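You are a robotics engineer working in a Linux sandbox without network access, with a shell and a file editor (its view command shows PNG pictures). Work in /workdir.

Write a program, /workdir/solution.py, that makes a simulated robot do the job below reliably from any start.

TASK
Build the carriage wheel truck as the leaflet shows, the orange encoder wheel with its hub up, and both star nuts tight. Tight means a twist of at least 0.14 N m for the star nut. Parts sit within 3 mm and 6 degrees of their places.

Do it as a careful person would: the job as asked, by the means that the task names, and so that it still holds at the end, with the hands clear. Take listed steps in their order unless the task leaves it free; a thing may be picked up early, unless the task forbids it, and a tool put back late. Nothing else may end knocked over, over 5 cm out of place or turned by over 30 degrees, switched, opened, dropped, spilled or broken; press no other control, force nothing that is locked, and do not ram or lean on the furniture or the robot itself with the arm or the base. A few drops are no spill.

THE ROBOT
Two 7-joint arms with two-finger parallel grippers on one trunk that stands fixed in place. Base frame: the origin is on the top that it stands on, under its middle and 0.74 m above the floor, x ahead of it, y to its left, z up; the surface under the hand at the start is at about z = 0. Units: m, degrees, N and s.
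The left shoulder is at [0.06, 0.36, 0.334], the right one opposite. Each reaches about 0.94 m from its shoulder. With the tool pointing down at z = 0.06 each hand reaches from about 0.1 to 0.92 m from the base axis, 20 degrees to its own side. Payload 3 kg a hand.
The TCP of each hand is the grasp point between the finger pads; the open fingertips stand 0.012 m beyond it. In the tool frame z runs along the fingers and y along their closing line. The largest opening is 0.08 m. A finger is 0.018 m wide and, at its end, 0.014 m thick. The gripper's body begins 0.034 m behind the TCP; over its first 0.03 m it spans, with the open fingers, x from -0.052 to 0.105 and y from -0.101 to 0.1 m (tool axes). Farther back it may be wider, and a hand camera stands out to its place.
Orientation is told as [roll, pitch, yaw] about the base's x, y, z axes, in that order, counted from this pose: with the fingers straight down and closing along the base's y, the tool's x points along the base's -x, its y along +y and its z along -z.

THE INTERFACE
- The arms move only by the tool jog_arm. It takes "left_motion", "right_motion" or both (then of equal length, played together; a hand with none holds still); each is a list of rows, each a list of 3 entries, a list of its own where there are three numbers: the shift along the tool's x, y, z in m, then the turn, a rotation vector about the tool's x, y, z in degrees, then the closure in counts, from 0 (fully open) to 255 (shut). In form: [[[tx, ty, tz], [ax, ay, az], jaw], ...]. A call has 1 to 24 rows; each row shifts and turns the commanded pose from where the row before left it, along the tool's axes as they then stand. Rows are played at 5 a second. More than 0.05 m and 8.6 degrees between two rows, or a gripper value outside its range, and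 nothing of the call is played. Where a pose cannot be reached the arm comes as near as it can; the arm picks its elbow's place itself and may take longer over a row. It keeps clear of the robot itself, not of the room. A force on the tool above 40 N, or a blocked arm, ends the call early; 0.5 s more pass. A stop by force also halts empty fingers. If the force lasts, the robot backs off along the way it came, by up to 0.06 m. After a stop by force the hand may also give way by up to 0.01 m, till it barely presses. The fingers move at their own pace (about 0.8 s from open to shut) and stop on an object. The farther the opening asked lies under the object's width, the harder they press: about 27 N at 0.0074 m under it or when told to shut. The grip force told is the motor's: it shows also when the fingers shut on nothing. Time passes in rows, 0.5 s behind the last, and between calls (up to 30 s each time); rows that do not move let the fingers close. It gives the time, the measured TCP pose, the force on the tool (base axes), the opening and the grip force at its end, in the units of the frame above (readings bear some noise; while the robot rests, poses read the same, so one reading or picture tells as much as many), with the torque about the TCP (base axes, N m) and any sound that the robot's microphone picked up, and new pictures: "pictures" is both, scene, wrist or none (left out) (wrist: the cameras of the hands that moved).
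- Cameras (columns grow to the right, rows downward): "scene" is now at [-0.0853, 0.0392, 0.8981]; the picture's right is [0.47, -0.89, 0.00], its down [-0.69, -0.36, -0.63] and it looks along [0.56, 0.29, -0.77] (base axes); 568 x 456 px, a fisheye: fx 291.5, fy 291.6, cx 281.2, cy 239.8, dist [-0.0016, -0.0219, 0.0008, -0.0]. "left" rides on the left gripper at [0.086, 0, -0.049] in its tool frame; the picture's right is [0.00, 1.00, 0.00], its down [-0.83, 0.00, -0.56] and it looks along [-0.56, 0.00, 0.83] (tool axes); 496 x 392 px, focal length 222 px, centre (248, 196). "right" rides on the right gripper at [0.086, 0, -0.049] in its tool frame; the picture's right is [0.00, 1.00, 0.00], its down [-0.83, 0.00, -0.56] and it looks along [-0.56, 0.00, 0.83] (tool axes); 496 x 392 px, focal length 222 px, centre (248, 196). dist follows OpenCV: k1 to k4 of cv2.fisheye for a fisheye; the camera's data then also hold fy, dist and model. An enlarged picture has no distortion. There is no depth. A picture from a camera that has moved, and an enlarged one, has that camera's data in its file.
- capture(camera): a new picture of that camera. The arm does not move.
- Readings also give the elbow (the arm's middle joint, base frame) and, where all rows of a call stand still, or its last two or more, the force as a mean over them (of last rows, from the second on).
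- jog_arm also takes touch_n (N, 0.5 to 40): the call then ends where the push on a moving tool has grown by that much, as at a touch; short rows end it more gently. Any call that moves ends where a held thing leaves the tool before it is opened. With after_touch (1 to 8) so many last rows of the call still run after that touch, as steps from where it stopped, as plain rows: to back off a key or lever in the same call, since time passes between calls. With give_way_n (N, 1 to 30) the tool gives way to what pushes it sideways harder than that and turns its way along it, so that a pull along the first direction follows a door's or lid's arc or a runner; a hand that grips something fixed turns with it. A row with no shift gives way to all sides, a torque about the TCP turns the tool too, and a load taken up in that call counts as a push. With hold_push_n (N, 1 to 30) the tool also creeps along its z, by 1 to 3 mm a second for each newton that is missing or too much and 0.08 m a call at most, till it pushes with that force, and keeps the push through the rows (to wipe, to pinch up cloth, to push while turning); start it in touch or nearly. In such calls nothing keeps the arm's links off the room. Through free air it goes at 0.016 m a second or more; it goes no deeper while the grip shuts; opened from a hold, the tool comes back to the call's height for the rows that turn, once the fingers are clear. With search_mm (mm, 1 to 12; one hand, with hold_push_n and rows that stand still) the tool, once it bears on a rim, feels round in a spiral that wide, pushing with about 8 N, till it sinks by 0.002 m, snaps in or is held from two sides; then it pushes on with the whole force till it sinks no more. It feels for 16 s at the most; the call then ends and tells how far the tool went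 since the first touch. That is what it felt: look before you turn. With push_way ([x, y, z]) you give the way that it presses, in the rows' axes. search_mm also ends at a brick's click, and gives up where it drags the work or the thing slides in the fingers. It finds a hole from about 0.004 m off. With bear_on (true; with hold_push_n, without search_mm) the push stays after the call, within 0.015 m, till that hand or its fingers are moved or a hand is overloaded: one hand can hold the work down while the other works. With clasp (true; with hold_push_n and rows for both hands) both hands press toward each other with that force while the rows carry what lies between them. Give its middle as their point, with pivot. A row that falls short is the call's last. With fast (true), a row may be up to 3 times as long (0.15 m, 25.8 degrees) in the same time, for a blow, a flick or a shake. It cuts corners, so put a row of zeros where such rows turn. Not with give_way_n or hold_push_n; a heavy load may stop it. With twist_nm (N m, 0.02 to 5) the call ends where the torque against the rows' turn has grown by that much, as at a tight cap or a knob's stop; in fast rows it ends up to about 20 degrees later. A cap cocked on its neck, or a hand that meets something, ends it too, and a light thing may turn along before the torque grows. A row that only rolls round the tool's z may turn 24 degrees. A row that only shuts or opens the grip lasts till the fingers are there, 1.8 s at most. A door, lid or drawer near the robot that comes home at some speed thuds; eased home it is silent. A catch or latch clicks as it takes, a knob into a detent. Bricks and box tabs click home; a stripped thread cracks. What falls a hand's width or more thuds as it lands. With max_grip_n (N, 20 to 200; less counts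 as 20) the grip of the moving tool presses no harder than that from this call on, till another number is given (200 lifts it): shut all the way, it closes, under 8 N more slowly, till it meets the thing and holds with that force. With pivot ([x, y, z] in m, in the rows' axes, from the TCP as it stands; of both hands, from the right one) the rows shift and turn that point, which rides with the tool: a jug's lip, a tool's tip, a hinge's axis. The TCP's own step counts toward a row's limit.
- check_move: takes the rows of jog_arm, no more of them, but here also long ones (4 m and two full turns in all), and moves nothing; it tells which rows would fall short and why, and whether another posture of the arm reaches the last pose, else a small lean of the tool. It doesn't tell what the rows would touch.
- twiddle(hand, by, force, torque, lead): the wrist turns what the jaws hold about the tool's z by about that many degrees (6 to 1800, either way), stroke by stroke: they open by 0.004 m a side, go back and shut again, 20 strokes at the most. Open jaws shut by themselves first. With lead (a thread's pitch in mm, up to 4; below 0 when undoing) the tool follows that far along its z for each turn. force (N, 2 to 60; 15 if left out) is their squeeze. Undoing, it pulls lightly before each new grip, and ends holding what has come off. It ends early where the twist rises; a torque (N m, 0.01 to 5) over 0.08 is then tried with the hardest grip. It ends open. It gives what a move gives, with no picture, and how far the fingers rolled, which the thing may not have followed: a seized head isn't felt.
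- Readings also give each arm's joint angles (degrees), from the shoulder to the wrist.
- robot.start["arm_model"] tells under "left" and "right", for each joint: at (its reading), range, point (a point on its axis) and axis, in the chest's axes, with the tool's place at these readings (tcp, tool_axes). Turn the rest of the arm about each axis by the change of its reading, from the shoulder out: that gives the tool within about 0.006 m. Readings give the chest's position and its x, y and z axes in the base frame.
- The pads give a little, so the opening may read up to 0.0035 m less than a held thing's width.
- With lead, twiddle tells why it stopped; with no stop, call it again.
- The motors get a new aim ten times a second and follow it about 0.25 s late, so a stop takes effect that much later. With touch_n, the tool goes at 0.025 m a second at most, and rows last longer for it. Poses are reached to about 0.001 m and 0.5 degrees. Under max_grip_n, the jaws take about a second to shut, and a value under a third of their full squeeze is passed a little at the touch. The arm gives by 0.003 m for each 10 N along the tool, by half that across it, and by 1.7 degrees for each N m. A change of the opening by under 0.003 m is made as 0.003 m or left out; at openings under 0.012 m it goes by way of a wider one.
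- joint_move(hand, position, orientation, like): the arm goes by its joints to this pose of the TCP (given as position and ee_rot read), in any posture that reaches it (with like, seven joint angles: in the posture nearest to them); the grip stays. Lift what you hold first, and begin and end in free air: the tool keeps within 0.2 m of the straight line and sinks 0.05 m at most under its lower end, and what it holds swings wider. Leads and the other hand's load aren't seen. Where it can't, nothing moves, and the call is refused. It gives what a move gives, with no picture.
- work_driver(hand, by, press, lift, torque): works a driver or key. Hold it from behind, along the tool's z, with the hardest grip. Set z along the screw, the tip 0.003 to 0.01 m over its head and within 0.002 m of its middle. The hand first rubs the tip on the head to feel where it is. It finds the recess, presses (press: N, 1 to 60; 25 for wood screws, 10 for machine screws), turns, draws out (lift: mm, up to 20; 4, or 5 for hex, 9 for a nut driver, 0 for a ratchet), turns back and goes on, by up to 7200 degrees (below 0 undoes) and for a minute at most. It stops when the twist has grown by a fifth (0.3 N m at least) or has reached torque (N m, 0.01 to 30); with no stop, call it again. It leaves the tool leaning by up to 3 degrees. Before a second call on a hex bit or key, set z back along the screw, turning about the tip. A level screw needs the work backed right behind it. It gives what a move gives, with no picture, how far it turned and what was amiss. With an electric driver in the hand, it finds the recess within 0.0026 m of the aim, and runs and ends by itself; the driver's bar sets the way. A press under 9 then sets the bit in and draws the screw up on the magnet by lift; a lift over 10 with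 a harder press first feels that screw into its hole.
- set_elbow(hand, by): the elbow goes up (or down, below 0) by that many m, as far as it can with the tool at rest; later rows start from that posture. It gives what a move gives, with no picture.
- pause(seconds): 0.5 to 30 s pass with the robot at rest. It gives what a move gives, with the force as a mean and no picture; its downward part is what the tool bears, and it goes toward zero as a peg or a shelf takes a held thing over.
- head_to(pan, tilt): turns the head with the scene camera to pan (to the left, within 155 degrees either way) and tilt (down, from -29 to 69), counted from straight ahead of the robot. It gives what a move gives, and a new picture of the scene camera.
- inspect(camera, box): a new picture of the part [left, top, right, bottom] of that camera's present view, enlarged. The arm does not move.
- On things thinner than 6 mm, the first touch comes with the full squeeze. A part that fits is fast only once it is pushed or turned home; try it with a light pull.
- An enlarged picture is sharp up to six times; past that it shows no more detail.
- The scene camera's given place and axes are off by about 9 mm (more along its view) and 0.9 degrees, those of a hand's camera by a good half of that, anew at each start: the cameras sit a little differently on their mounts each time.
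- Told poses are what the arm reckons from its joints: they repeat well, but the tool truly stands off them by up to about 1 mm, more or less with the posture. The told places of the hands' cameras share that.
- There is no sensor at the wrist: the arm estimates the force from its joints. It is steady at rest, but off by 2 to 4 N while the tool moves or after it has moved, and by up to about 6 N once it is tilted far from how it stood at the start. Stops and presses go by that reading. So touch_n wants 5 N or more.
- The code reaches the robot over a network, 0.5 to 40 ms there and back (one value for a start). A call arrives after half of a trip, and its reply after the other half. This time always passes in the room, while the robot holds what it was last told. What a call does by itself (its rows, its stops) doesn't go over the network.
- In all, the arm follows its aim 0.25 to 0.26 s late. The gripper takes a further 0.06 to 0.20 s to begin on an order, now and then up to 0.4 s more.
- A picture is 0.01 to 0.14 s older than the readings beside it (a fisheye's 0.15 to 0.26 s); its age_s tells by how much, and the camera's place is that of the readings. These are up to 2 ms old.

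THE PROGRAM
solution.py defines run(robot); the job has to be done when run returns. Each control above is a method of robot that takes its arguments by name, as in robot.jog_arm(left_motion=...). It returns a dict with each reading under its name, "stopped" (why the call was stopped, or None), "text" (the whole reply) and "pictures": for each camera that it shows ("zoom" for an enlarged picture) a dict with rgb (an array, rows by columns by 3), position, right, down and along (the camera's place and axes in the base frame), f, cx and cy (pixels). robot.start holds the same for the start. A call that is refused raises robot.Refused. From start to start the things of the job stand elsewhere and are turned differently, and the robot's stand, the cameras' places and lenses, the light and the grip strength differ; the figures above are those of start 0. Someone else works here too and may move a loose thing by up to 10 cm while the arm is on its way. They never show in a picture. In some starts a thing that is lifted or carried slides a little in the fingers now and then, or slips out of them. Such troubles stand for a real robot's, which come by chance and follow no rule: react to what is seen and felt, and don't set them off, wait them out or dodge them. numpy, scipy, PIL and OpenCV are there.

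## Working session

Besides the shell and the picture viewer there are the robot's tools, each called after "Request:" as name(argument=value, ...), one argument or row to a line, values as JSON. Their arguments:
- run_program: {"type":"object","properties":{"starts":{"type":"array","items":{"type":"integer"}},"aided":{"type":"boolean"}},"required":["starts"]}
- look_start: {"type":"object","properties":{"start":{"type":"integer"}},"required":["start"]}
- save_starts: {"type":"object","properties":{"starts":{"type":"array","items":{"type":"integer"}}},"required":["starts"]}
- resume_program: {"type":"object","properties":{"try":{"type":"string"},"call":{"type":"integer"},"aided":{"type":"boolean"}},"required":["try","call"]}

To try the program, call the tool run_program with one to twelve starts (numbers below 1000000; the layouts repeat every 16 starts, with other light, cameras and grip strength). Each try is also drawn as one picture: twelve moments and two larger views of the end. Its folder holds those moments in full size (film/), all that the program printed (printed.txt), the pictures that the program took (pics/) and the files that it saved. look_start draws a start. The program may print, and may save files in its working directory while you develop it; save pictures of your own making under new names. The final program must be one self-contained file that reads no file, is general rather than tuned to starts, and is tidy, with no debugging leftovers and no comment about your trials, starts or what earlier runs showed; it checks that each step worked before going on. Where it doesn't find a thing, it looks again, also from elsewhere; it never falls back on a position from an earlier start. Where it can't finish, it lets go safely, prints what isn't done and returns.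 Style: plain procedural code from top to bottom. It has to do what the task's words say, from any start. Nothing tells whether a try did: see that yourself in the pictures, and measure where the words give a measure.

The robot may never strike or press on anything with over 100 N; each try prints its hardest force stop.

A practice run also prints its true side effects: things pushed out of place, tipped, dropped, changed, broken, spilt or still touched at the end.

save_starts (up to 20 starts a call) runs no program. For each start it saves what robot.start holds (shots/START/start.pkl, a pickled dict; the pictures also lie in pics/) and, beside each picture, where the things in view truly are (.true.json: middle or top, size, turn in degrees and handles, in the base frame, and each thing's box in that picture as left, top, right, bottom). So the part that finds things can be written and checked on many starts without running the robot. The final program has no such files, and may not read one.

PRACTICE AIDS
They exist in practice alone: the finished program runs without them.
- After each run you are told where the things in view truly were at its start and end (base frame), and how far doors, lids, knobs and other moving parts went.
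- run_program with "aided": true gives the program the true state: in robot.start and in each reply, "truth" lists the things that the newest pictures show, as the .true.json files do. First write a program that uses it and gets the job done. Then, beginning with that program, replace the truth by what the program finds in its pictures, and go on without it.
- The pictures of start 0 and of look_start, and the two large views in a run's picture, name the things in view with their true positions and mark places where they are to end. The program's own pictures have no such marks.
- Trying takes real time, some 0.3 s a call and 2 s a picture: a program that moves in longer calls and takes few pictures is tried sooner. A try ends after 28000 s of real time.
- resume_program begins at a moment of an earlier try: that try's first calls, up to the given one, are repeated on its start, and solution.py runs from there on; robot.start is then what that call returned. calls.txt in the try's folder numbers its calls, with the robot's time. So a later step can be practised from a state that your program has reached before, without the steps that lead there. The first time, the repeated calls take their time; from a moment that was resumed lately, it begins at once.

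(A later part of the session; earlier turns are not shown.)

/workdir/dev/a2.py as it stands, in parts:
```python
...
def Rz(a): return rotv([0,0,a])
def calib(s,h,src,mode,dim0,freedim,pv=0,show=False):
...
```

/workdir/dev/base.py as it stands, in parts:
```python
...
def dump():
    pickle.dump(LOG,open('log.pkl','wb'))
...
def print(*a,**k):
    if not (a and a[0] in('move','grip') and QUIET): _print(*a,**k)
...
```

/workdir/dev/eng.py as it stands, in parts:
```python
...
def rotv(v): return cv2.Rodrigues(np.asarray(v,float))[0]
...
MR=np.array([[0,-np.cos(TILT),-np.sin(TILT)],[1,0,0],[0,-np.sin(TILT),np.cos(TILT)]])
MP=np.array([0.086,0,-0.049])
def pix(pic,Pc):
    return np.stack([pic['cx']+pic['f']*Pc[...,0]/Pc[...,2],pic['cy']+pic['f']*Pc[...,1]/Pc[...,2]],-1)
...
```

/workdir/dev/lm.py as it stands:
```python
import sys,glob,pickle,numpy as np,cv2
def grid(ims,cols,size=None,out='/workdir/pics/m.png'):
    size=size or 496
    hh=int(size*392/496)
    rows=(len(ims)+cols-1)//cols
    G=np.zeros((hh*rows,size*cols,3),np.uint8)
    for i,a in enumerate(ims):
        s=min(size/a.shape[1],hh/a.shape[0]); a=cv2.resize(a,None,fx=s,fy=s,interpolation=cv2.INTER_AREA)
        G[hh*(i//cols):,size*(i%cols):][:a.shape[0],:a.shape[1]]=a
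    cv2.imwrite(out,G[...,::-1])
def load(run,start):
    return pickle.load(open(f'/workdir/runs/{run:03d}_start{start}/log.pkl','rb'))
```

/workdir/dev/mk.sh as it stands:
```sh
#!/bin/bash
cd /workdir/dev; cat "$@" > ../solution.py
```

```bash
cd /workdir/dev; export OMP_NUM_THREADS=1; cat > a4.py <<'EOF'
from a2 import *
M=pickle.load(open('mounts2.pkl','rb'))
def view(l,s):
    p=l['pic'];C=np.stack([p['right'],p['down'],p['along']],1);u,_,vt=np.linalg.svd(C);C=u@vt
    R=C@MR.T;m=M[s,l['h']]
    return dict(p,pos=l['S']['p']+R@(MP+m[:3]),C=R@rotv(m[3:])@MR)
def pj(v,P): return pix(v,(np.asarray(P)-v['pos'])@v['C'])
def back(v,uv,z):
    d=v['C']@np.array([(uv[0]-v['cx'])/v['f'],(uv[1]-v['cy'])/v['f'],1]);return v['pos']+d*(z-v['pos'][2])/d[2]
def circ(c,r,z,n=60):
    a=np.arange(n)*2*np.pi/n;return np.c_[c[0]+r*np.cos(a),c[1]+r*np.sin(a),np.full(n,z)]
def draw(im,uv,k=1,col=(255,0,255)):
    for u in uv: cv2.circle(im,(int(round((u[0]*k-.5)*16)),int(round((u[1]*k-.5)*16))),12,col,-1,cv2.LINE_AA,4)
if __name__=='__main__':
    ims=[]
    s=7;h='left'
    x=calib(s,h,'tcp',0,[.11985,.03985,.012,0.012,.12,.04],[1e-7]*6,pv=0.0004)
    L=[l for l in load(9,s) if l['tag']=='platez' and l['h']==h]
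    for i in (0,1,2,5):
        v=view(L[i],s);v['pos']=v['pos']+x[16+3*i:19+3*i]
        for d,cs in ((-.08,((.004,.012),(.004,.061),(.003,.076))),(0,((.009,.012),(.009,.024),(.002,.058))),(.08,((.004,.012),(.004,.061),(.003,.076)))):
            c=x[:3]+Rz(x[3])@[d,0,0]
            k=4;im=cv2.resize(v['rgb'],None,fx=k,fy=k,interpolation=cv2.INTER_CUBIC)
            for r,z in cs: draw(im,pj(v,circ(c,r,z+x[2],24)),k)
            u=(pj(v,[c[0],c[1],0.052 if d else 0.04])*k).astype(int);im=np.pad(im,((250,250),(250,250),(0,0)))
            ims.append(im[u[1]+54:u[1]+446,u[0]+2:u[0]+498])
    grid([i for i in ims if i.size],3)
EOF
python3 a4.py
```

```text
7 l tcp 0 mad 0.06 pl [-0.23  0.09  0.72] mount [-8.3   1.63 12.72] [ 0.08  0.02 -0.09] dim [119.85  39.85  12.    12.   120.    40.  ] pv [0.14 0.2  0.16]
```

View /workdir/pics/m.png

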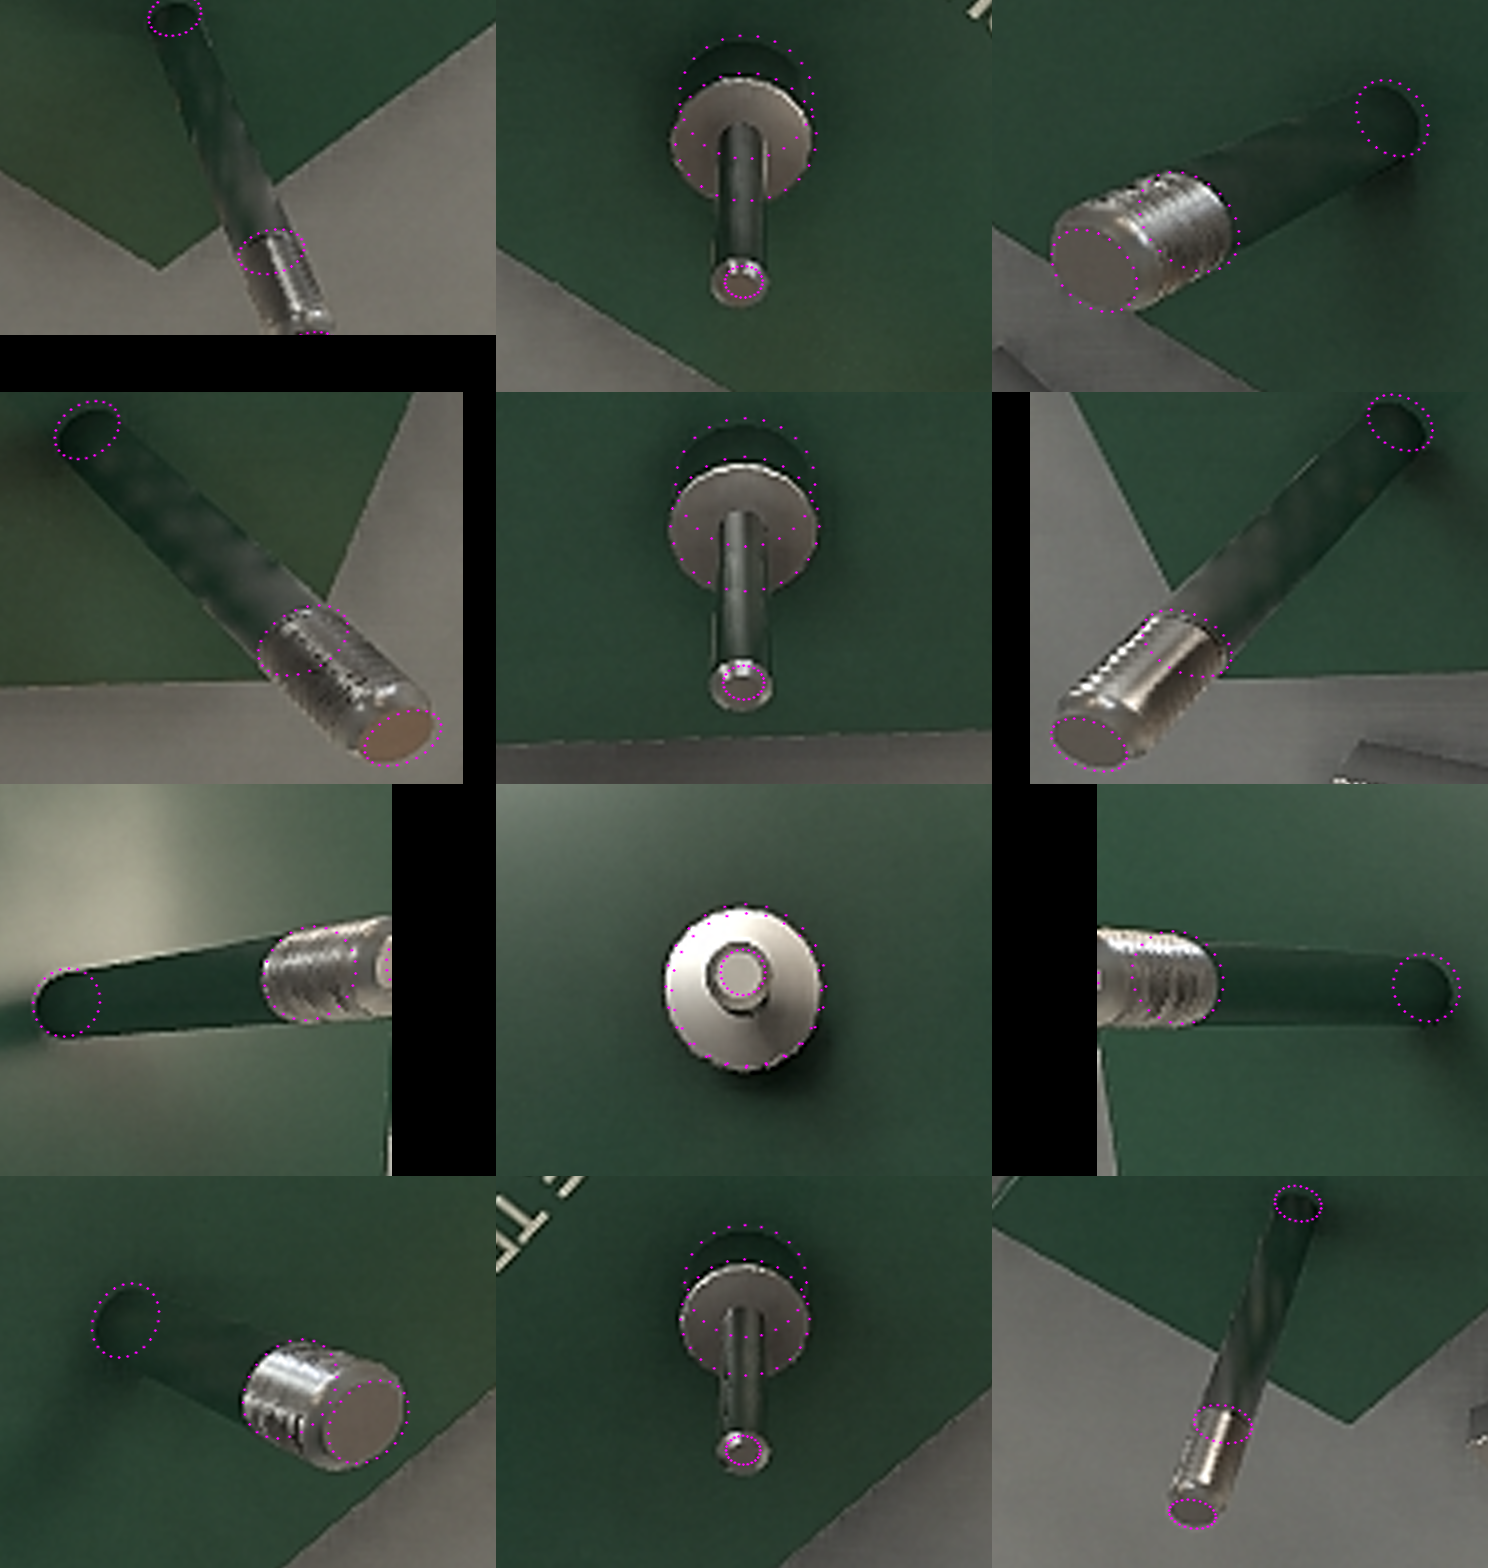

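```bash
cd /workdir/dev; export OMP_NUM_THREADS=1; cat > p1_head.py <<'EOF'
"""Builds the carriage wheel truck.

The head camera finds the parts. The hand cameras, calibrated on their own finger
pads, measure each part on the table and again in the grip, and measure the plate
just before a part goes onto a stud. Lengths are in m, angles in degrees.
"""
import cv2
import numpy as np
from scipy.ndimage import gaussian_filter1d
from scipy.spatial.transform import Rotation

EOF
cat > p2_geom.py <<'EOF'
# ---------------------------------------------------------------- geometry

UP = np.array([0.0, 0.0, 1.0])
TOOL_DOWN = np.diag([-1.0, 1.0, -1.0])


def turn(vector):
    """Rotation matrix of a rotation vector in degrees."""
    return cv2.Rodrigues(np.radians(np.asarray(vector, float)))[0]


def turn_vector(matrix):
    return Rotation.from_matrix(matrix).as_rotvec(degrees=True)


def tool_axes(yaw, lean=0.0):
    """Tool pointing down; a lean raises its camera side."""
    return turn([0, 0, yaw]) @ turn([0, lean, 0]) @ TOOL_DOWN


def bearing(v):
    return np.degrees(np.arctan2(v[1], v[0]))


def wrap(angle, period=360.0):
    return (angle + period / 2) % period - period / 2


def at(xy, z):
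    return np.array([xy[0], xy[1], z])


def apart(a, b):
    """Distance as seen from above."""
    return np.hypot(a[0] - b[0], a[1] - b[1])


def box_corners(half_x, half_y, z0, z1):
    return np.array([[a * half_x, b * half_y, z] for a in (-1, 1) for b in (-1, 1) for z in (z0, z1)])


def project(view, points):
    """Pixels of points in a view: a picture with its camera's place and axes."""
    d = (np.asarray(points, float) - view["place"]) @ view["axes"]
    if "dist" in view:
        r = np.maximum(np.hypot(d[..., 0], d[..., 1]), 1e-9)
        angle = np.arctan2(r, d[..., 2])
        scale = angle * (1 + sum(k * angle ** (2 * i + 2) for i, k in enumerate(view["dist"]))) / r
    else:
        scale = 1 / np.maximum(d[..., 2], 1e-3)
    return np.stack([view["cx"] + view["f"] * d[..., 0] * scale, view["cy"] + view["f"] * d[..., 1] * scale], -1)


def inside(view, pixels, margin):
    height, width = view["rgb"].shape[:2]
    return ((pixels > margin) & (pixels < np.array([width, height]) - margin)).all(-1)


EOF
cat > p3_fit.py <<'EOF'
# ---------------------------------------------------------------- fitting edge models to pictures
# A model is a list of edges. An edge has sample points, its direction there, the way in which
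# its colour channel falls off, and the channel's name.

def channel(rgb, name):
    r, g, b = np.moveaxis(rgb.astype(np.float32), -1, 0)
    if name == "green":
        return (g - r) / (g + r + 20)
    if name == "warm":
        return (r - b) / (r + b + 20)
    light = np.log((r + g + b) / 3 + 12)
    return light if name == "light" else -light


def line_edge(a, b, outward, colour, count):
    a, b = np.array(a, float), np.array(b, float)
    points = a + np.linspace(0, 1, count)[:, None] * (b - a)
    return points, np.tile(b - a, (count, 1)), np.tile(np.array(outward, float), (count, 1)), colour


def arc_edge(radius, z, colour, start=0.0, span=360.0, count=40, centre=(0.0, 0.0)):
    angle = np.radians(start + span * (np.arange(count) + 0.5) / count)
    out = np.stack([np.cos(angle), np.sin(angle), 0 * angle], 1)
    return at(centre, z) + radius * out, np.cross(UP, out), out, colour


def strongest_step(image, pixels, normals, reach):
    """Offset and size of the steepest fall of an image along each normal."""
    s = np.arange(-reach - 3, reach + 3.01, 0.5)
    along = normals[:, ::-1] * [-1, 1]
    profile = 0
    for k in range(-2, 3):
        grid = ((pixels + k * along - 0.5)[:, None] + s[:, None] * normals[:, None]).astype(np.float32)
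        profile = profile + cv2.remap(image, grid[..., 0], grid[..., 1], cv2.INTER_LINEAR,
                                      borderMode=cv2.BORDER_REPLICATE) / 5
    fall = -gaussian_filter1d(profile, 1.6, axis=1, order=1)
    i = fall[:, 6:-6].argmax(1) + 6
    a, b, c = (fall[np.arange(len(i)), i + k] for k in (-1, 0, 1))
    offset = s[i] + 0.5 * np.clip(0.5 * (a - c) / np.minimum(a - 2 * b + c, -1e-9), -1, 1)
    return offset, 2 * b * ((b >= a) & (b >= c))


def match_edges(view, model, place, axes, reach):
    """Pairs the model's visible sample points with edge pixels. Also tells how many were sought."""
    eye = (view["place"] - place) @ axes
    found, sought = [(np.zeros((0, 3)), np.zeros((0, 2)), np.zeros((0, 2)))], 0
    for points, tangents, outward, colour in model(eye):
        world = points @ axes.T + place
        pixels = project(view, world)
        tangent = project(view, world + 1e-3 * tangents @ axes.T) - pixels
        normals = tangent[:, ::-1] * [1, -1] / np.linalg.norm(tangent, axis=1, keepdims=True).clip(1e-12)
        normals *= np.sign(((project(view, world + 1e-5 * outward @ axes.T) - pixels) * normals).sum(1))[:, None]
        seen = inside(view, pixels, 5) & ~hidden_by_fingers(view, world)
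        if not seen.any():
            continue
        if colour not in view:
            view[colour] = channel(view["rgb"], colour)
        offset, size = strongest_step(view[colour], pixels[seen], normals[seen], reach)
        hits = pixels[seen] + offset[:, None] * normals[seen]
        good = (size > 0.02) & inside(view, hits, 4)
        found.append((points[seen][good], hits[good], normals[seen][good]))
        sought += seen.sum()
    return [np.vstack(column) for column in zip(*found)], sought


def hidden_by_fingers(view, points):
    """Which points lie behind the fingers of the hand that carries the camera."""
    hidden = np.zeros(len(points), bool)
    if "tool" in view:
        place, axes, opening = view["tool"]
        eye = (view["place"] - place) @ axes
        rays = (points - place) @ axes - eye
        for x in (0.0095, 0.003, -0.003, -0.0095):
            t = (x - eye[0]) / np.minimum(rays[:, 0], -1e-6)
            y, z = np.abs(eye[1] + t * rays[:, 1]) - opening / 2, eye[2] + t * rays[:, 2]
            splay = np.maximum(0, -0.006 - z)
            hidden |= (t < 1) & (z < 0.0125) & (y > -0.0006 + 0.6 * splay) & (y < 0.016 + splay)
    return hidden


def fit_pose(sights, place, axes, spread, reaches, centre=(0, 0, 0)):
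    """Fits a rigid pose to edges in (view, model) pairs.

    spread: how far the start may be off, as a shift (m) and a turn about centre (degrees).
    reaches: the search widths in pixels, round by round.
    Returns the place, the axes and the share of the model's points that lie on an edge.
    """
    spread = np.array(spread, float)
    pivot = place + axes @ centre

    def pose(x):
        rotation = turn(x[3:] * spread[3:])
        return pivot + rotation @ (place - pivot) + x[:3] * spread[:3], rotation @ axes

    def misfit(x):
        p, a = pose(x)
        return np.concatenate([((project(view, points @ a.T + p) - hits) * normals).sum(1)
                               for (view, _), ((points, hits, normals), _) in zip(sights, pairs)])

    x = np.zeros(6)
    for reach in reaches:
        pairs = [match_edges(view, model, *pose(x), reach) for view, model in sights]
        for scale in np.maximum(0.6, reach * np.array([0.4, 0.2, 0.1, 0.1])):
            r = misfit(x)
            slopes = np.stack([(misfit(x + 1e-3 * e) - r) / 1e-3 for e in np.eye(6)], 1)
            weight = 0.25 / (scale ** 2 + r ** 2)
            x = x - np.linalg.solve(slopes.T @ (slopes * weight[:, None]) + np.eye(6), slopes.T @ (weight * r) + x)
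    share = (np.abs(misfit(x)) < 1.5).sum() / max(20, sum(sought for _, sought in pairs))
    return (*pose(x), share)


def slide_onto_edges(view, model, place, axes, reach):
    """Shifts a model across a view to where the most of it lies on edges."""
    view.setdefault("slopes", {})
    shifts = np.stack(np.meshgrid(*[np.arange(-reach, reach + 1, 3)] * 2), -1).reshape(-1, 2)
    score = np.zeros(len(shifts))
    height, width = view["rgb"].shape[:2]
    for points, tangents, outward, colour in model((view["place"] - place) @ axes):
        if colour not in view["slopes"]:
            smooth = cv2.GaussianBlur(channel(view["rgb"], colour), (0, 0), 2.0)
            view["slopes"][colour] = np.dstack(np.gradient(smooth)[::-1])
        world = points @ axes.T + place
        pixels = project(view, world)
        tangent = project(view, world + 1e-3 * tangents @ axes.T) - pixels
        normals = tangent[:, ::-1] * [1, -1] / np.linalg.norm(tangent, axis=1, keepdims=True).clip(1e-12)
        normals *= np.sign(((project(view, world + 1e-5 * outward @ axes.T) - pixels) * normals).sum(1))[:, None]
        seen = ~hidden_by_fingers(view, world)
        u, v = np.moveaxis((pixels[seen] + shifts[:, None]).astype(int), -1, 0)
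        fall = -(view["slopes"][colour][v.clip(0, height - 1), u.clip(0, width - 1)] * normals[seen]).sum(-1)
        score += np.tanh(fall / 0.04).sum(1)
    depth = (place - view["place"]) @ view["axes"][:, 2]
    return place + view["axes"][:, :2] @ shifts[score.argmax()] * depth / view["f"]


def pad_model(opening):
    """The black finger pads, in the tool frame."""
    edges = []
    for side in (-1, 1):
        y = side * (opening / 2 + np.array([0.0015, 0.0065, 0.00812, 0.00945]))
        edges += [line_edge((0.0092, y[3], -0.004), (0.0092, y[3], 0.008), (0, side, 0), "dark", 12),
                  line_edge((0.00694, y[0], 0.01123), (0.00694, y[1], 0.01123), UP, "dark", 8),
                  line_edge((-0.00766, y[0], -0.006), (-0.00766, y[1], -0.006), -UP, "dark", 8),
                  line_edge((-0.007, y[2], -0.006), (0.005, y[2], -0.006), (0, side, 0), "dark", 12)]
    return lambda eye: edges


EOF
cat > t1.py <<'EOF'
for f in ('p1_head','p2_geom','p3_fit'): exec(open(f+'.py').read())
from lm import *
import time
np.set_printoptions(suppress=True,precision=2,linewidth=200)
from eng import MR,MP,rotv
M=pickle.load(open('mounts.pkl','rb'))
for (s,h),m in M.items():
    L=[l for l in load(9,s) if l['tag']=='finger' and l['h']==h]
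    t0=time.time()
    for sel in ((0,1),(0,1,4),(0,1,2,3,4)):
        sights=[(dict(L[i]['pic'],place=MP,axes=MR),pad_model(L[i]['S']['w'])) for i in sel]
        p=np.mean([slide_onto_edges(*sg,np.zeros(3),np.eye(3),120) for sg in sights[:2]],0)
        p,a,sh=fit_pose(sights,p,np.eye(3),[.01]*3+[.6]*3,(50,30,15,6,3))
        mp=a.T@(MP-p);ma=a.T@MR
        true_a=rotv(m[3:])@MR
        tcp_err=(true_a@ma.T@(-mp)+MP+m[:3])*1000
        print(s,h,len(sel),'%.2f'%sh,(mp-MP-m[:3])*1000,turn_vector(ma@true_a.T),'tcp',tcp_err)
print(time.time()-t0)
EOF
python3 t1.py
```

```text
6 left 2 0.96 [ 0.19 -0.21  0.55] [-0.05 -0.11 -0.16] tcp [-0.09 -0.08 -0.39]
6 left 3 0.98 [0.23 0.05 0.6 ] [ 0.01 -0.14 -0.06] tcp [-0.11 -0.12 -0.38]
6 left 5 0.97 [0.24 0.06 0.58] [ 0.02 -0.14 -0.05] tcp [-0.12 -0.12 -0.36]
6 right 2 1.00 [-0.34 -0.48 -0.87] [ 0.02  0.19 -0.24] tcp [0.2  0.16 0.61]
6 right 3 1.00 [-0.26 -0.43 -0.74] [ 0.04  0.08 -0.23] tcp [0.2  0.16 0.63]
6 right 5 1.00 [-0.25 -0.52 -0.78] [ 0.01  0.1  -0.26] tcp [0.18 0.17 0.64]
7 left 2 0.31 [20.19 -2.24 -9.12] [-0.07  0.08  0.12] tcp [-20.25   2.38   8.99]
7 left 3 0.28 [ 15.74  -3.48 -11.18] [0.13 0.1  0.64] tcp [-15.79   4.62  11.01]
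7 left 5 0.26 [ 15.92  -3.4  -10.71] [ 0.02 -0.14  0.74] tcp [-15.78   4.63  10.93]
7 right 2 0.99 [ 0.1   0.28 -0.31] [-0.01  0.14  0.29] tcp [-0.22  0.11  0.12]
7 right 3 0.99 [ 0.1  -0.04 -0.34] [-0.09  0.15  0.15] tcp [-0.23  0.18  0.12]
7 right 5 0.99 [ 0.1  -0.03 -0.35] [-0.09  0.16  0.16] tcp [-0.23  0.18  0.13]
10 left 2 0.97 [-0.57  0.2  -0.43] [0.04 0.3  0.01] tcp [ 0.3  -0.15 -0.04]
10 left 3 0.99 [-0.54  0.14 -0.31] [ 0.03  0.23 -0.02] tcp [ 0.33 -0.14 -0.05]
10 left 5 0.99 [-0.53  0.14 -0.35] [ 0.04  0.25 -0.03] tcp [ 0.3  -0.14 -0.04]
10 right 2 0.97 [-0.53 -0.07  0.04] [-0.05  0.11  0.02] tcp [ 0.43  0.05 -0.23]
10 right 3 0.99 [-0.56 -0.06  0.03] [-0.05  0.13  0.02] tcp [ 0.44  0.05 -0.24]
10 right 5 0.97 [-0.53 -0.1   0.03] [-0.06  0.12  0.  ] tcp [ 0.42  0.05 -0.23]
13 left 2 0.96 [0.22 0.11 0.05] [ 0.09 -0.01 -0.3 ] tcp [-0.21 -0.49 -0.04]
13 left 3 0.98 [0.23 0.26 0.02] [ 0.13 -0.   -0.25] tcp [-0.22 -0.51 -0.02]
13 left 5 0.98 [ 0.17  0.25 -0.1 ] [ 0.14  0.07 -0.26] tcp [-0.22 -0.51 -0.  ]
13 right 2 0.95 [0.03 0.18 0.45] [ 0.1   0.06 -0.01] tcp [-0.08 -0.11 -0.53]
13 right 3 0.99 [0.08 0.06 0.47] [ 0.07  0.02 -0.06] tcp [-0.1  -0.08 -0.5 ]
13 right 5 0.99 [0.09 0.04 0.47] [ 0.06  0.02 -0.07] tcp [-0.11 -0.08 -0.5 ]
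0.44347453117370605
```

```bash
cd /workdir/dev; export OMP_NUM_THREADS=1; cat > t2.py <<'EOF'
for f in ('p1_head','p2_geom','p3_fit'): exec(open(f+'.py').read())
from lm import *
import a4
from a4 import draw,circ,LAY
np.set_printoptions(suppress=True,precision=2,linewidth=200)
def V(l,s):
    v=a4.view(l,s);return dict(v,place=v['pos'],axes=v['C'])
def star(z,ph,ro=.016,ri=.0135):
    a=np.radians(ph+np.arange(15)*360/14);r=np.where(np.arange(15)%2,ri,ro)
    P=np.c_[r*np.cos(a),r*np.sin(a),np.full(15,z)]
    return np.vstack([P[i]+np.linspace(0,1,4)[:,None]*(P[i+1]-P[i]) for i in range(14)])
ims=[]
for n,s,model,cs in (
 ('brass spacer',13,lambda e:[arc_edge(.009,.0092,'warm',bearing(e)+90,180),arc_edge(.009,.0008,'warm',bearing(e)-80,160)],((.009,.0008),(.009,.0092),(.0082,.01),(.0045,.0092),(.0053,.01),(.0045,.0008))),
 ('grooved wheel',7,lambda e:[arc_edge(.026,.018,'light')],((.026,0),(.026,.018),(.011,.018),(.0095,.018),(.0062,.018),(.0045,.017),(.026,.0145),(.026,.0035))),
 ('encoder wheel',13,lambda e:[arc_edge(.0175,.009,'warm',bearing(e)-100,200)],((.0175,0),(.0175,.009),(.0185,.005),(.0075,.009),(.0075,.025),(.0035,.024))),
 ('star nut',7,lambda e:[arc_edge(.0042,.016,'dark')],((.0042,.016),(.016,.016),(.016,.004)))):
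    L=[l for l in load(9,s) if l['tag']=='z '+n]
    for l in L[:2]:
        v=V(l,s)
        t=min([t for t in LAY[str(s)] if t['name']==n],key=lambda t:apart(t['centre'],l['S']['p']))
        p=at(t['centre'],0.0005)
        p,a,sh=fit_pose([(v,model)],p,np.eye(3),[.002,.002,1e-6,1e-6,1e-6,1e-6],(20,10,5,3))
        print(n,(p-at(t['centre'],0))*1000,sh,t['yaw'])
        u=project(v,p+[0,0,.008]).astype(int);k=2
        im=(255*(cv2.resize(v['rgb'],None,fx=k,fy=k,interpolation=cv2.INTER_CUBIC)/255.)**0.6).astype(np.uint8)
        for r,z in cs: draw(im,project(v,circ(p,r,z+p[2],40)),k,(0,255,255))
        if n=='star nut': draw(im,project(v,star(.016,t['yaw'])+p),k,(255,0,255))
        im=np.pad(im,((400,400),(400,400),(0,0)));u=u*k+400
        hh=340 if n!='brass spacer' else 220
        ims.append(im[u[1]-hh:u[1]+hh,u[0]-hh:u[0]+hh])
G=np.vstack([np.hstack([cv2.resize(a,(560,560),interpolation=cv2.INTER_AREA) for a in ims[i::2]][j:j+2]) for i,j in ((1,0),(1,2),(0,2))])
cv2.imwrite('../pics/m.png',G[...,::-1])
EOF
python3 t2.py
```

```text
brass spacer [-0.12 -0.09  0.5 ] 0.9875 -42.0
brass spacer [-0.05 -0.18  0.5 ] 0.6875 -42.0
grooved wheel [-0.65 -0.15  0.5 ] 0.625 46.0
grooved wheel [-1.35  0.13  0.5 ] 0.425 46.0
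encoder wheel [-2.35 -0.71  0.5 ] 0.475 -172.0
encoder wheel [-2.56 -0.63  0.5 ] 0.475 -172.0
star nut [-0.22  0.05  0.5 ] 0.65 -80.0
star nut [-0.54  0.19  0.5 ] 0.65 -80.0
```

View /workdir/pics/m.png

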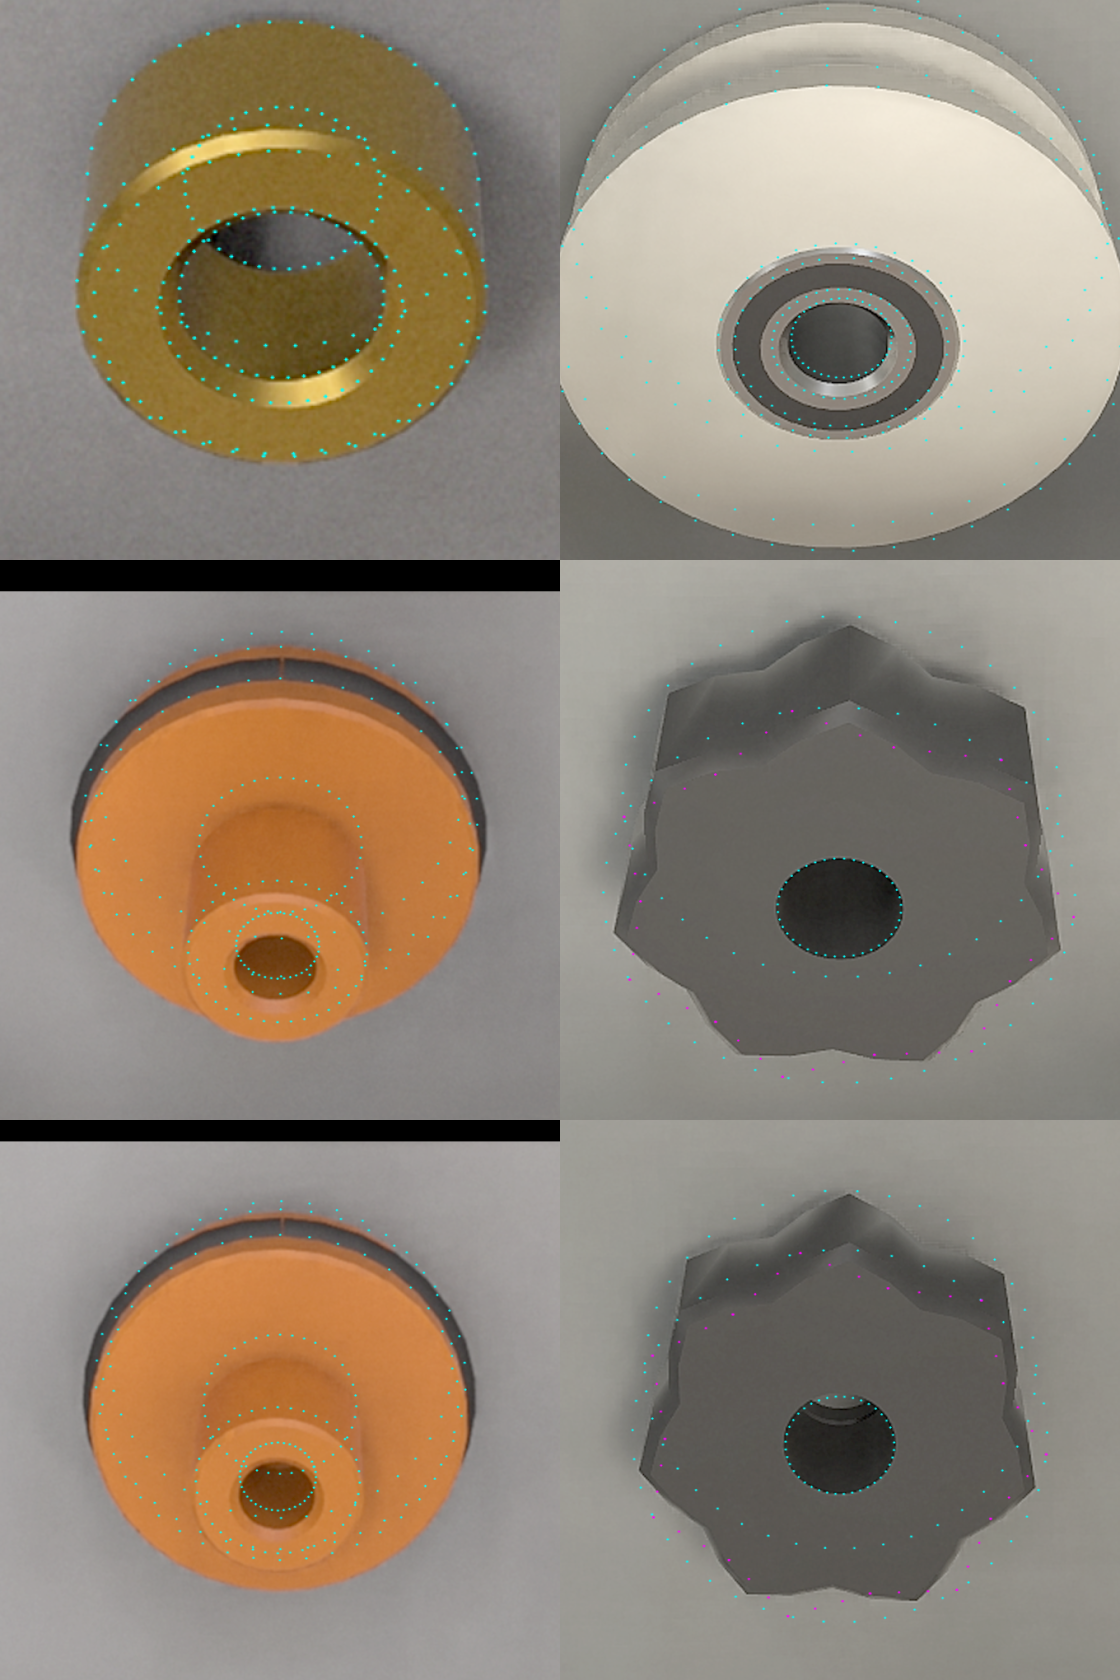

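```bash
cd /workdir/dev; export OMP_NUM_THREADS=1; python3 - <<'EOF'
s=open('p3_fit.py').read()
a=s.index('def match_edges');b=s.index('def hidden_by_fingers')
s=s[:a]+'''def drawn_edges(view, model, place, axes):
    """Each edge of a placed model in a view: its visible points, their pixels and normals, its channel."""
    for points, tangents, outward, colour in model((view["place"] - place) @ axes):
        world = points @ axes.T + place
        pixels = project(view, world)
        tangent = project(view, world + 1e-3 * tangents @ axes.T) - pixels
        normals = tangent[:, ::-1] * [1, -1] / np.linalg.norm(tangent, axis=1, keepdims=True).clip(1e-12)
        normals *= np.sign(((project(view, world + 1e-5 * outward @ axes.T) - pixels) * normals).sum(1))[:, None]
        seen = inside(view, pixels, 5) & ~hidden_by_fingers(view, world)
        if seen.any():
            if colour not in view:
                view[colour] = channel(view["rgb"], colour)
            yield points[seen], pixels[seen], normals[seen], colour


def match_edges(view, model, place, axes, reach):
    """Pairs a placed model's points with edge pixels. Also tells how many points were sought."""
    found, sought = [(np.zeros((0, 3)), np.zeros((0, 2)), np.zeros((0, 2)))], 0
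    for points, pixels, normals, colour in drawn_edges(view, model, place, axes):
        offset, size = strongest_step(view[colour], pixels, normals, reach)
        hits = pixels + offset[:, None] * normals
        good = (size > 0.02) & inside(view, hits, 4)
        found.append((points[good], hits[good], normals[good]))
        sought += len(points)
    return [np.vstack(column) for column in zip(*found)], sought


'''+s[b:]
a=s.index('def slide_onto_edges');b=s.index('def pad_model')
s=s[:a]+'''def slide_onto_edges(view, model, poses, reach):
    """Shifts each of some trial poses across a view. Returns the one with the most of the model on edges."""
    shifts = np.stack(np.meshgrid(*[np.arange(-reach, reach + 1, 2)] * 2), -1).reshape(-1, 2)
    height, width = view["rgb"].shape[:2]
    slopes, best = {}, (-np.inf, *poses[0])
    for place, axes in poses:
        score = np.zeros(len(shifts))
        for _, pixels, normals, colour in drawn_edges(view, model, place, axes):
            if colour not in slopes:
                slopes[colour] = np.dstack(np.gradient(cv2.GaussianBlur(view[colour], (0, 0), 1.5))[::-1])
            u, v = np.moveaxis((pixels + shifts[:, None]).astype(int), -1, 0)
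            fall = -(slopes[colour][v.clip(0, height - 1), u.clip(0, width - 1)] * normals).sum(-1)
            score += np.tanh(fall / 0.05).sum(1)
        if score.max() > best[0]:
            depth = (place - view["place"]) @ view["axes"][:, 2]
            best = score.max(), place + view["axes"][:, :2] @ shifts[score.argmax()] * depth / view["f"], axes
    return best[1:]


'''+s[b:]
s+='''def plate_model(eye, rough=False):
    """The plate's top edges. A side face that is in view mirrors the table, so its edge is only a rough one."""
    edges = []
    for out, half, run, count in (((1, 0, 0), 0.11985, 0.036, 24), ((0, 1, 0), 0.03985, 0.116, 48)):
        for normal in (np.array(out), -np.array(out)):
            if rough or eye @ normal < half:
                middle, along = normal * half + 0.012 * UP, np.cross(UP, normal) * run
                edges.append(line_edge(middle - along, middle + along, normal, "green", count))
    return edges


def spacer_model(eye):
    near = bearing(eye)
    return [arc_edge(0.009, 0.0092, "warm", near + 100, 160), arc_edge(0.009, 0.0008, "warm", near - 70, 140)]


def wheel_model(eye):
    return [arc_edge(0.0258, 0.018, "light", count=60), arc_edge(0.0112, 0.018, "dark")]


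'''
open('p3_fit.py','w').write(s)
EOF
cat > x_arm.py <<'EOF'
import pickle,time
np.set_printoptions(suppress=True,precision=2,linewidth=200)
MOUNT_PLACE=np.array([0.086,0,-0.049]);_t=np.radians(34.25)
MOUNT_AXES=np.array([[0,-np.cos(_t),-np.sin(_t)],[1,0,0],[0,-np.sin(_t),np.cos(_t)]])
ARM={h:dict(jaw=0,yaw=0,mount=(MOUNT_PLACE,MOUNT_AXES)) for h in ('left','right')}
LOG=[];T=[0]
def note(r):
    for h,a in ARM.items():
        if h+'_position' in r:
            a['place']=np.array(r[h+'_position']);a['axes']=Rotation.from_euler('xyz',r[h+'_ee_rot'],degrees=True).as_matrix()@TOOL_DOWN
            a['opening']=r[h+'_width'];a['force']=np.array(r[h+'_force']);a['M']=np.array(r[h+'_moment']);a['g']=r[h+'_finger_force'];a['q']=r[h+'_joint angles']
    T[0]=r.get('time_s',T[0])
    return r
def extra(r):
    return [l for l in r['text'].split('\n') if not l.startswith(('left_','right_','chest','head pan','time_s'))]
def rows_to(p0,Ra,p1,Rb,jaw,step=0.04,tn=7.5):
    rv=turn_vector(Ra.T@Rb);d=np.array(p1)-p0
    n=int(max(1,np.ceil(np.linalg.norm(d)/step),np.ceil(np.linalg.norm(rv)/tn)))
    return [[((Ra@turn(rv*i/n)).T@d/n).tolist(),(rv/n).tolist(),int(jaw)] for i in range(n)]
def move(robot,h,p,R=None,step=0.04,say='',**kw):
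    a=ARM[h];R=a['axes'] if R is None else R
    rows=rows_to(a['place'],a['axes'],p,R,a['jaw'],step)
    for i in range(0,len(rows),24):
        r=note(robot.jog_arm(**{h+'_motion':rows[i:i+24]},**kw))
        if r['stopped']: break
    if say or r['stopped']: print(say,'at',a['place']*1000,'err',(a['place']-p)*1000,turn_vector(a['axes']@R.T),'F',a['force'],'w',a['opening'],T[0],extra(r))
    return r
def grip(robot,h,w,**kw):
    a=ARM[h];a['jaw']=int(round(255*(1-w/0.08)))
    r=note(robot.jog_arm(**{h+'_motion':[[[0,0,0],[0,0,0],a['jaw']]]},**kw))
    if w==0: print('grip',a['opening'],a['g'],a['place']*1000,a['force'],extra(r))
def as_view(pic,h,tag):
    a=ARM[h]
    v=dict(rgb=pic['rgb'],f=pic['f'],cx=pic['cx'],cy=pic['cy'],place=a['place']+a['axes']@a['mount'][0],axes=a['axes']@a['mount'][1],tool=(a['place'],a['axes'],a['opening']))
    LOG.append(dict(v,tag=tag,h=h));return v
def wide(robot,h,tag=''): return as_view(robot.capture(camera=h)['pictures'][h],h,tag)
def close(robot,h,pts,margin=8,tag=''):
    a=ARM[h];v=dict(f=221.9,cx=248,cy=196,place=a['place']+a['axes']@a['mount'][0],axes=a['axes']@a['mount'][1])
    uv=project(v,pts);size=np.array([496,392]);lo=(uv.min(0)-margin).clip(0,size);hi=(uv.max(0)+margin).clip(0,size)
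    half=size/2*np.clip(((hi-lo)/size).max(),1/6,1);c=np.clip((lo+hi)/2,half,size-half)
    return as_view(robot.inspect(camera=h,box=[int(round(b)) for b in (*(c-half),*(c+half))])['pictures']['zoom'],h,tag)
def calibrate(robot,h):
    a=ARM[h];P,R=a['place'],a['axes']
    def pads(sides): return np.vstack([box_corners(.0095,.006,-.007,.012)+[0,s*(a['opening']/2+.005),0] for s in sides])@a['axes'].T+a['place']
    def sight(v): 
        v=dict(v,place=MOUNT_PLACE,axes=MOUNT_AXES);del v['tool'];return v,pad_model(a['opening'])
    def setm(p,ax): a['mount']=(ax.T@(MOUNT_PLACE-p),ax.T@MOUNT_AXES)
    s=sight(close(robot,h,pads((-1,1)),45,'pads'))
    p,ax=slide_onto_edges(*s,[(-MOUNT_PLACE*k,np.eye(3)) for k in np.arange(-.22,.23,.02)],60)
    p,ax,sh=fit_pose([s],p,ax,[.005]*3+[.6]*3,(8,5,3));setm(p,ax)
    S=[sight(close(robot,h,pads((sd,)),6,'pads')) for sd in (-1,1)]
    p,ax,sh2=fit_pose(S,p,np.eye(3),[.005]*3+[.6]*3,(15,8,4,3));setm(p,ax)
    print('calib',h,sh,sh2,-p*1000,turn_vector(ax))
def see_plate(robot,h,p,ax):
    v=close(robot,h,box_corners(.12,.04,0,.012)@ax.T+p,10,'plate')
    p2,ax2,_=fit_pose([(v,lambda e:plate_model(e,True))],p,ax,[.01,.01,1e-5,1e-4,1e-4,3],(20,8))
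    p2,ax2,sh=fit_pose([(v,plate_model)],at(p2,0.0008),ax2,[.005,.005,.0007,1e-4,1e-4,2],(6,3,3))
    print('plate',p2*1000,'%.2f %.2f'%(bearing(ax2[:,0]),sh));return p2,ax2
EOF
cat > e5.py <<'EOF'
def run(robot):
    try: go(robot)
    finally: pickle.dump(LOG,open('log.pkl','wb'))
def go(robot):
    note(robot.start);h='right';a=ARM[h]
    move(robot,'left',[.5,.11,.4]);move(robot,'left',[.33,.7,.42],tool_axes(45))
    move(robot,h,[.36,-.2,.25],tool_axes(0));calibrate(robot,h)
    pp,pa=np.array([.27,-.023,0]),turn([0,0,-88])
    parts=[('spacer',(.428,-.195),-1),('spacer',(.335,-.259),1),('wheel',(.387,.122),-1),('wheel',(.154,.019),1),('spacer',(.441,.19),-1),('spacer',(.221,.237),1),('enc',(.398,-.259),0),('bar',(.412,-.064),0),('nut',(.357,-.42),1)]
    level={-1:.012,1:.012,0:.024}
    for kind,xy,k in parts:
        print('==',kind,xy)
        D,H,lift,model={'spacer':(.018,.01,.002,spacer_model),'wheel':(.052,.018,.002,wheel_model),'enc':(.016,.025,.011,None),'bar':(.026,.01,.002,None),'nut':(.032,.016,.005,None)}[kind]
        yaw=103 if kind=='bar' else 90 if xy[0]<.2 else 0 if xy[1]<0 else 20 if xy[0]>.3 else 80
        R=tool_axes(yaw);p=at(xy,0.0008)
        move(robot,h,at(a['place'],.135));grip(robot,h,min(.08,D+.016))
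        move(robot,h,at(xy,.135),R);move(robot,h,at(xy,.08),R)
        box=box_corners(*((.02,.1) if kind=='bar' else (max(D/2,.019 if kind=='enc' else 0),)*2),0,H)
        v=close(robot,h,box+p,8,'table '+kind)
        if model:
            p,_,sh=fit_pose([(v,model)],p,np.eye(3),[.003,.003,1e-6,1e-4,1e-4,1e-4],(25,12,5,3));print('part',p*1000,sh)
        g=at(p,.012+lift)
        move(robot,h,g+[0,0,.025],R);move(robot,h,g+[0,0,.025],R);close(robot,h,box+p,8,'low '+kind)
        move(robot,h,g,R,say='down',touch_n=8)
        grip(robot,h,0)
        held=(p-a['place'])@a['axes'];print('held',held*1000)
        close(robot,h,box+p,8,'gripped '+kind)
        move(robot,h,at(a['place'],.135),R,say='up')
        yaw=92 if kind=='bar' else 2;R=tool_axes(yaw)
        stud=pp+pa[:,0]*.08*k
        move(robot,h,at(stud,.135),R)
        pp,pa=see_plate(robot,h,pp,pa);stud=pp+pa[:,0]*.08*k
        hp=a['place']+a['axes']@held
        v=close(robot,h,box+hp,8,'held '+kind)
        if model:
            q,qa,sh=fit_pose([(v,model)],hp,np.eye(3),[.002,.001,.002,1,3,1e-4],(25,12,5,3));print('in hand',(q-hp)*1000,turn_vector(qa),sh)
        if kind=='bar': R=tool_axes(bearing(pa[:,0])+180)
        tip=.059 if kind=='enc' else .076
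        tg=lambda z: at(stud,z+stud[2])-R@held
        move(robot,h,tg(tip+.012),R,say='over');move(robot,h,tg(tip+.003),R,say='over2')
        close(robot,h,box+at(stud,tip),20,'over '+kind)
        if kind=='nut': break
        z=max(.05 if kind=='bar' else level[k],.076-.034-held[2]+.003)
        move(robot,h,tg(z),R,say='in',touch_n=8)
        grip(robot,h,min(.08,D+.012));level[k]+=H
        move(robot,h,at(a['place'],.135),R);close(robot,h,box_corners(.03,.03,0.01,.07)+stud,8,'done '+kind)
    move(robot,h,tg(.065),R,say='nut down',touch_n=6)
    close(robot,h,box+at(stud,tip),20,'nut on')
    for i in range(4):
        r=note(robot.twiddle(hand=h,by=1800 if i else 720,force=15,torque=0.2,lead=1.25))
        print('tw',a['place']*1000,r[h+'_ee_rot'],a['force'],a['M'],a['opening'],T[0],r['stopped'],extra(r))
        close(robot,h,box+at(stud,.065),20,'nut tw')
        if r['stopped']: break
    grip(robot,h,.06)
    move(robot,h,at(a['place'],.135));see_plate(robot,h,pp,pa)
    move(robot,h,[.33,-.2,.2],tool_axes(0));move(robot,'left',[.35,.25,.2],tool_axes(-90,-50));wide(robot,'left','hand')
    move(robot,h,[.33,-.1,.2],tool_axes(90));move(robot,'left',[.35,.15,.22],tool_axes(-90,-55));wide(robot,'left','hand')
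    move(robot,h,[.33,-.1,.2],tool_axes(0));wide(robot,'left','hand')
EOF
./mk.sh p1_head.py p2_geom.py p3_fit.py x_arm.py e5.py
```

```text
(no output)
```

Request:
run_program(
  starts=[13],
  aided=true,
)

```text
start 13: the program ran to its end; ended at 196 s after 215 calls; force stops 0; side effects: none; picture: runs/010_start13/film.png
truly, at the start (base frame, m): truck plate middle [0.27, -0.023, 0.038], turned -88.0 degrees; brass spacer middle [0.441, 0.19, 0.005], turned -42.0 degrees; grooved wheel middle [0.387, 0.122, 0.009], turned -180.0 degrees; brass spacer middle [0.428, -0.195, 0.005], turned -180.0 degrees; grooved wheel middle [0.154, 0.019, 0.009], turned -131.0 degrees; encoder wheel middle [0.398, -0.259, 0.013], turned -172.0 degrees; keeper bar middle [0.412, -0.064, 0.005], turned -77.0 degrees; star nut middle [0.307, 0.352, 0.008], turned 7.0 degrees; star nut middle [0.357, -0.42, 0.008], turned 146.0 degrees; leaflet middle [0.64, -0.038, 0.133], turned -90.0 degrees
truly, at the end (base frame, m): truck plate middle [0.27, -0.023, 0.038], turned -88.0 degrees; brass spacer middle [0.267, 0.057, 0.037], turned -67.0 degrees; grooved wheel middle [0.267, 0.057, 0.023], turned 163.0 degrees; brass spacer middle [0.379, -0.165, 0.005], turned -179.0 degrees; grooved wheel middle [0.274, -0.103, 0.033], turned 138.0 degrees; encoder wheel middle [0.27, -0.023, 0.039], turned -177.0 degrees; keeper bar middle [0.269, -0.023, 0.056], turned -88.0 degrees; star nut middle [0.307, 0.352, 0.008], turned 7.0 degrees; star nut middle [0.357, -0.42, 0.008], turned 146.0 degrees; leaflet middle [0.64, -0.038, 0.133], turned -90.0 degrees
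"]
grip 0.0259 28.4 [411.6 -64.5  14.5] [ 0.6 -1.   2.6] ["right joints allow a turn about the tool's z of: [230.0, -120.0]"]
held [-0.4  -0.55 13.7 ]
up at [410.5 -65.  134.4] err [-1.1 -0.5 -0.6] [ 0.17 -0.27  0.1 ] F [ 0.9 -1.5 -0.6] w 0.0259 154.6 ["right joints allow a turn about the tool's z of: [220.0, -140.0]"]
plate [269.72 -24.01   0.8 ] -87.81 0.00
over at [269.5 -24.8 102.1] err [ 0.31 -0.37 -0.4 ] [0.   0.   0.01] F [ 2.8 -1.  -0.5] w 0.0259 157.1 ["right joints allow a turn about the tool's z of: [200.0, -170.0]"]
over2 at [269.9 -24.2  93.6] err [0.71 0.23 0.1 ] [ 0.    0.   -0.09] F [ 0.4 -1.  -0.6] w 0.0259 157.8 ["right joints allow a turn about the tool's z of: [200.0, -170.0]"]
in at [269.2 -23.8  64.9] err [0.01 0.63 0.4 ] [ 0.    0.   -0.09] F [ 1.  -2.1  1. ] w 0.0259 159.8 ["right joints allow a turn about the tool's z of: [200.0, -160.0]", "stopped in row 1 (right hand): the force on the tool changed by as much as was asked; the commanded pose now lies on the row's line, as far along as the tool got"]
== nut (0.357, -0.42)
down at [ 321.6 -260.1  134.7] err [-35.4 159.9 117.7] [-0.13 -0.26 37.6 ] F [-0.5 -0.6 -0.2] w 0.0479 168.8 ["right hand out of reach, approached as far as the arm can: row 1 (row 1: the arm would meet the robot's body; short by 0.034 m and 6.0 degrees)", "right joints allow a turn about the tool's z of: [100.0, 0.0]"]
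grip 0.0 21.7 [ 321.6 -260.1  134.7] [-0.5 -0.5 -0.2] ["right joints allow a turn about the tool's z of: [100.0, 0.0]"]
held [  69.98 -147.82  134.17]
up at [ 321.8 -260.4  135. ] err [ 0.2 -0.3  0. ] [-0.1  0.2 -0.1] F [-0.2 -1.5  0.4] w 0.0 172.0 ["right joints allow a turn about the tool's z of: [60.0, 0.0]"]
plate [268.49 -22.82   0.98] -87.70 0.31
over at [336.8  47.9 223.7] err [0.32 0.48 0.55] [-0.11  0.2   0.1 ] F [ 0.3 -2.1 -0.3] w 0.0 175.0 ["right joints allow a turn about the tool's z of: [60.0, -300.0]"]
over2 at [336.9  46.1 213.8] err [ 0.42 -1.32 -0.35] [ 0.11 -0.4   0.1 ] F [ 0.5 -1.   0.9] w 0.0 175.8 ["right joints allow a turn about the tool's z of: [60.0, -260.0]"]
nut down at [336.4  47.5 200.2] err [-0.08  0.08  0.05] [ 0.1  0.1 -0. ] F [-0.1  0.   2.3] w 0.0 176.8 ["right joints allow a turn about the tool's z of: [100.0, -260.0]"]
tw [336.3  47.7 200.3] [0.2, 0.1, 2.0] [ 0.3 -0.3  2.4] [0.07 0.14 0.03] 0.0 178.9 the jaws are shut, and hold nothing ['fingers rolled: 0.0', 'strokes: 0', 'stopped: the jaws are shut, and hold nothing']
plate [269.86 -23.17   1.  ] -87.97 0.85
```

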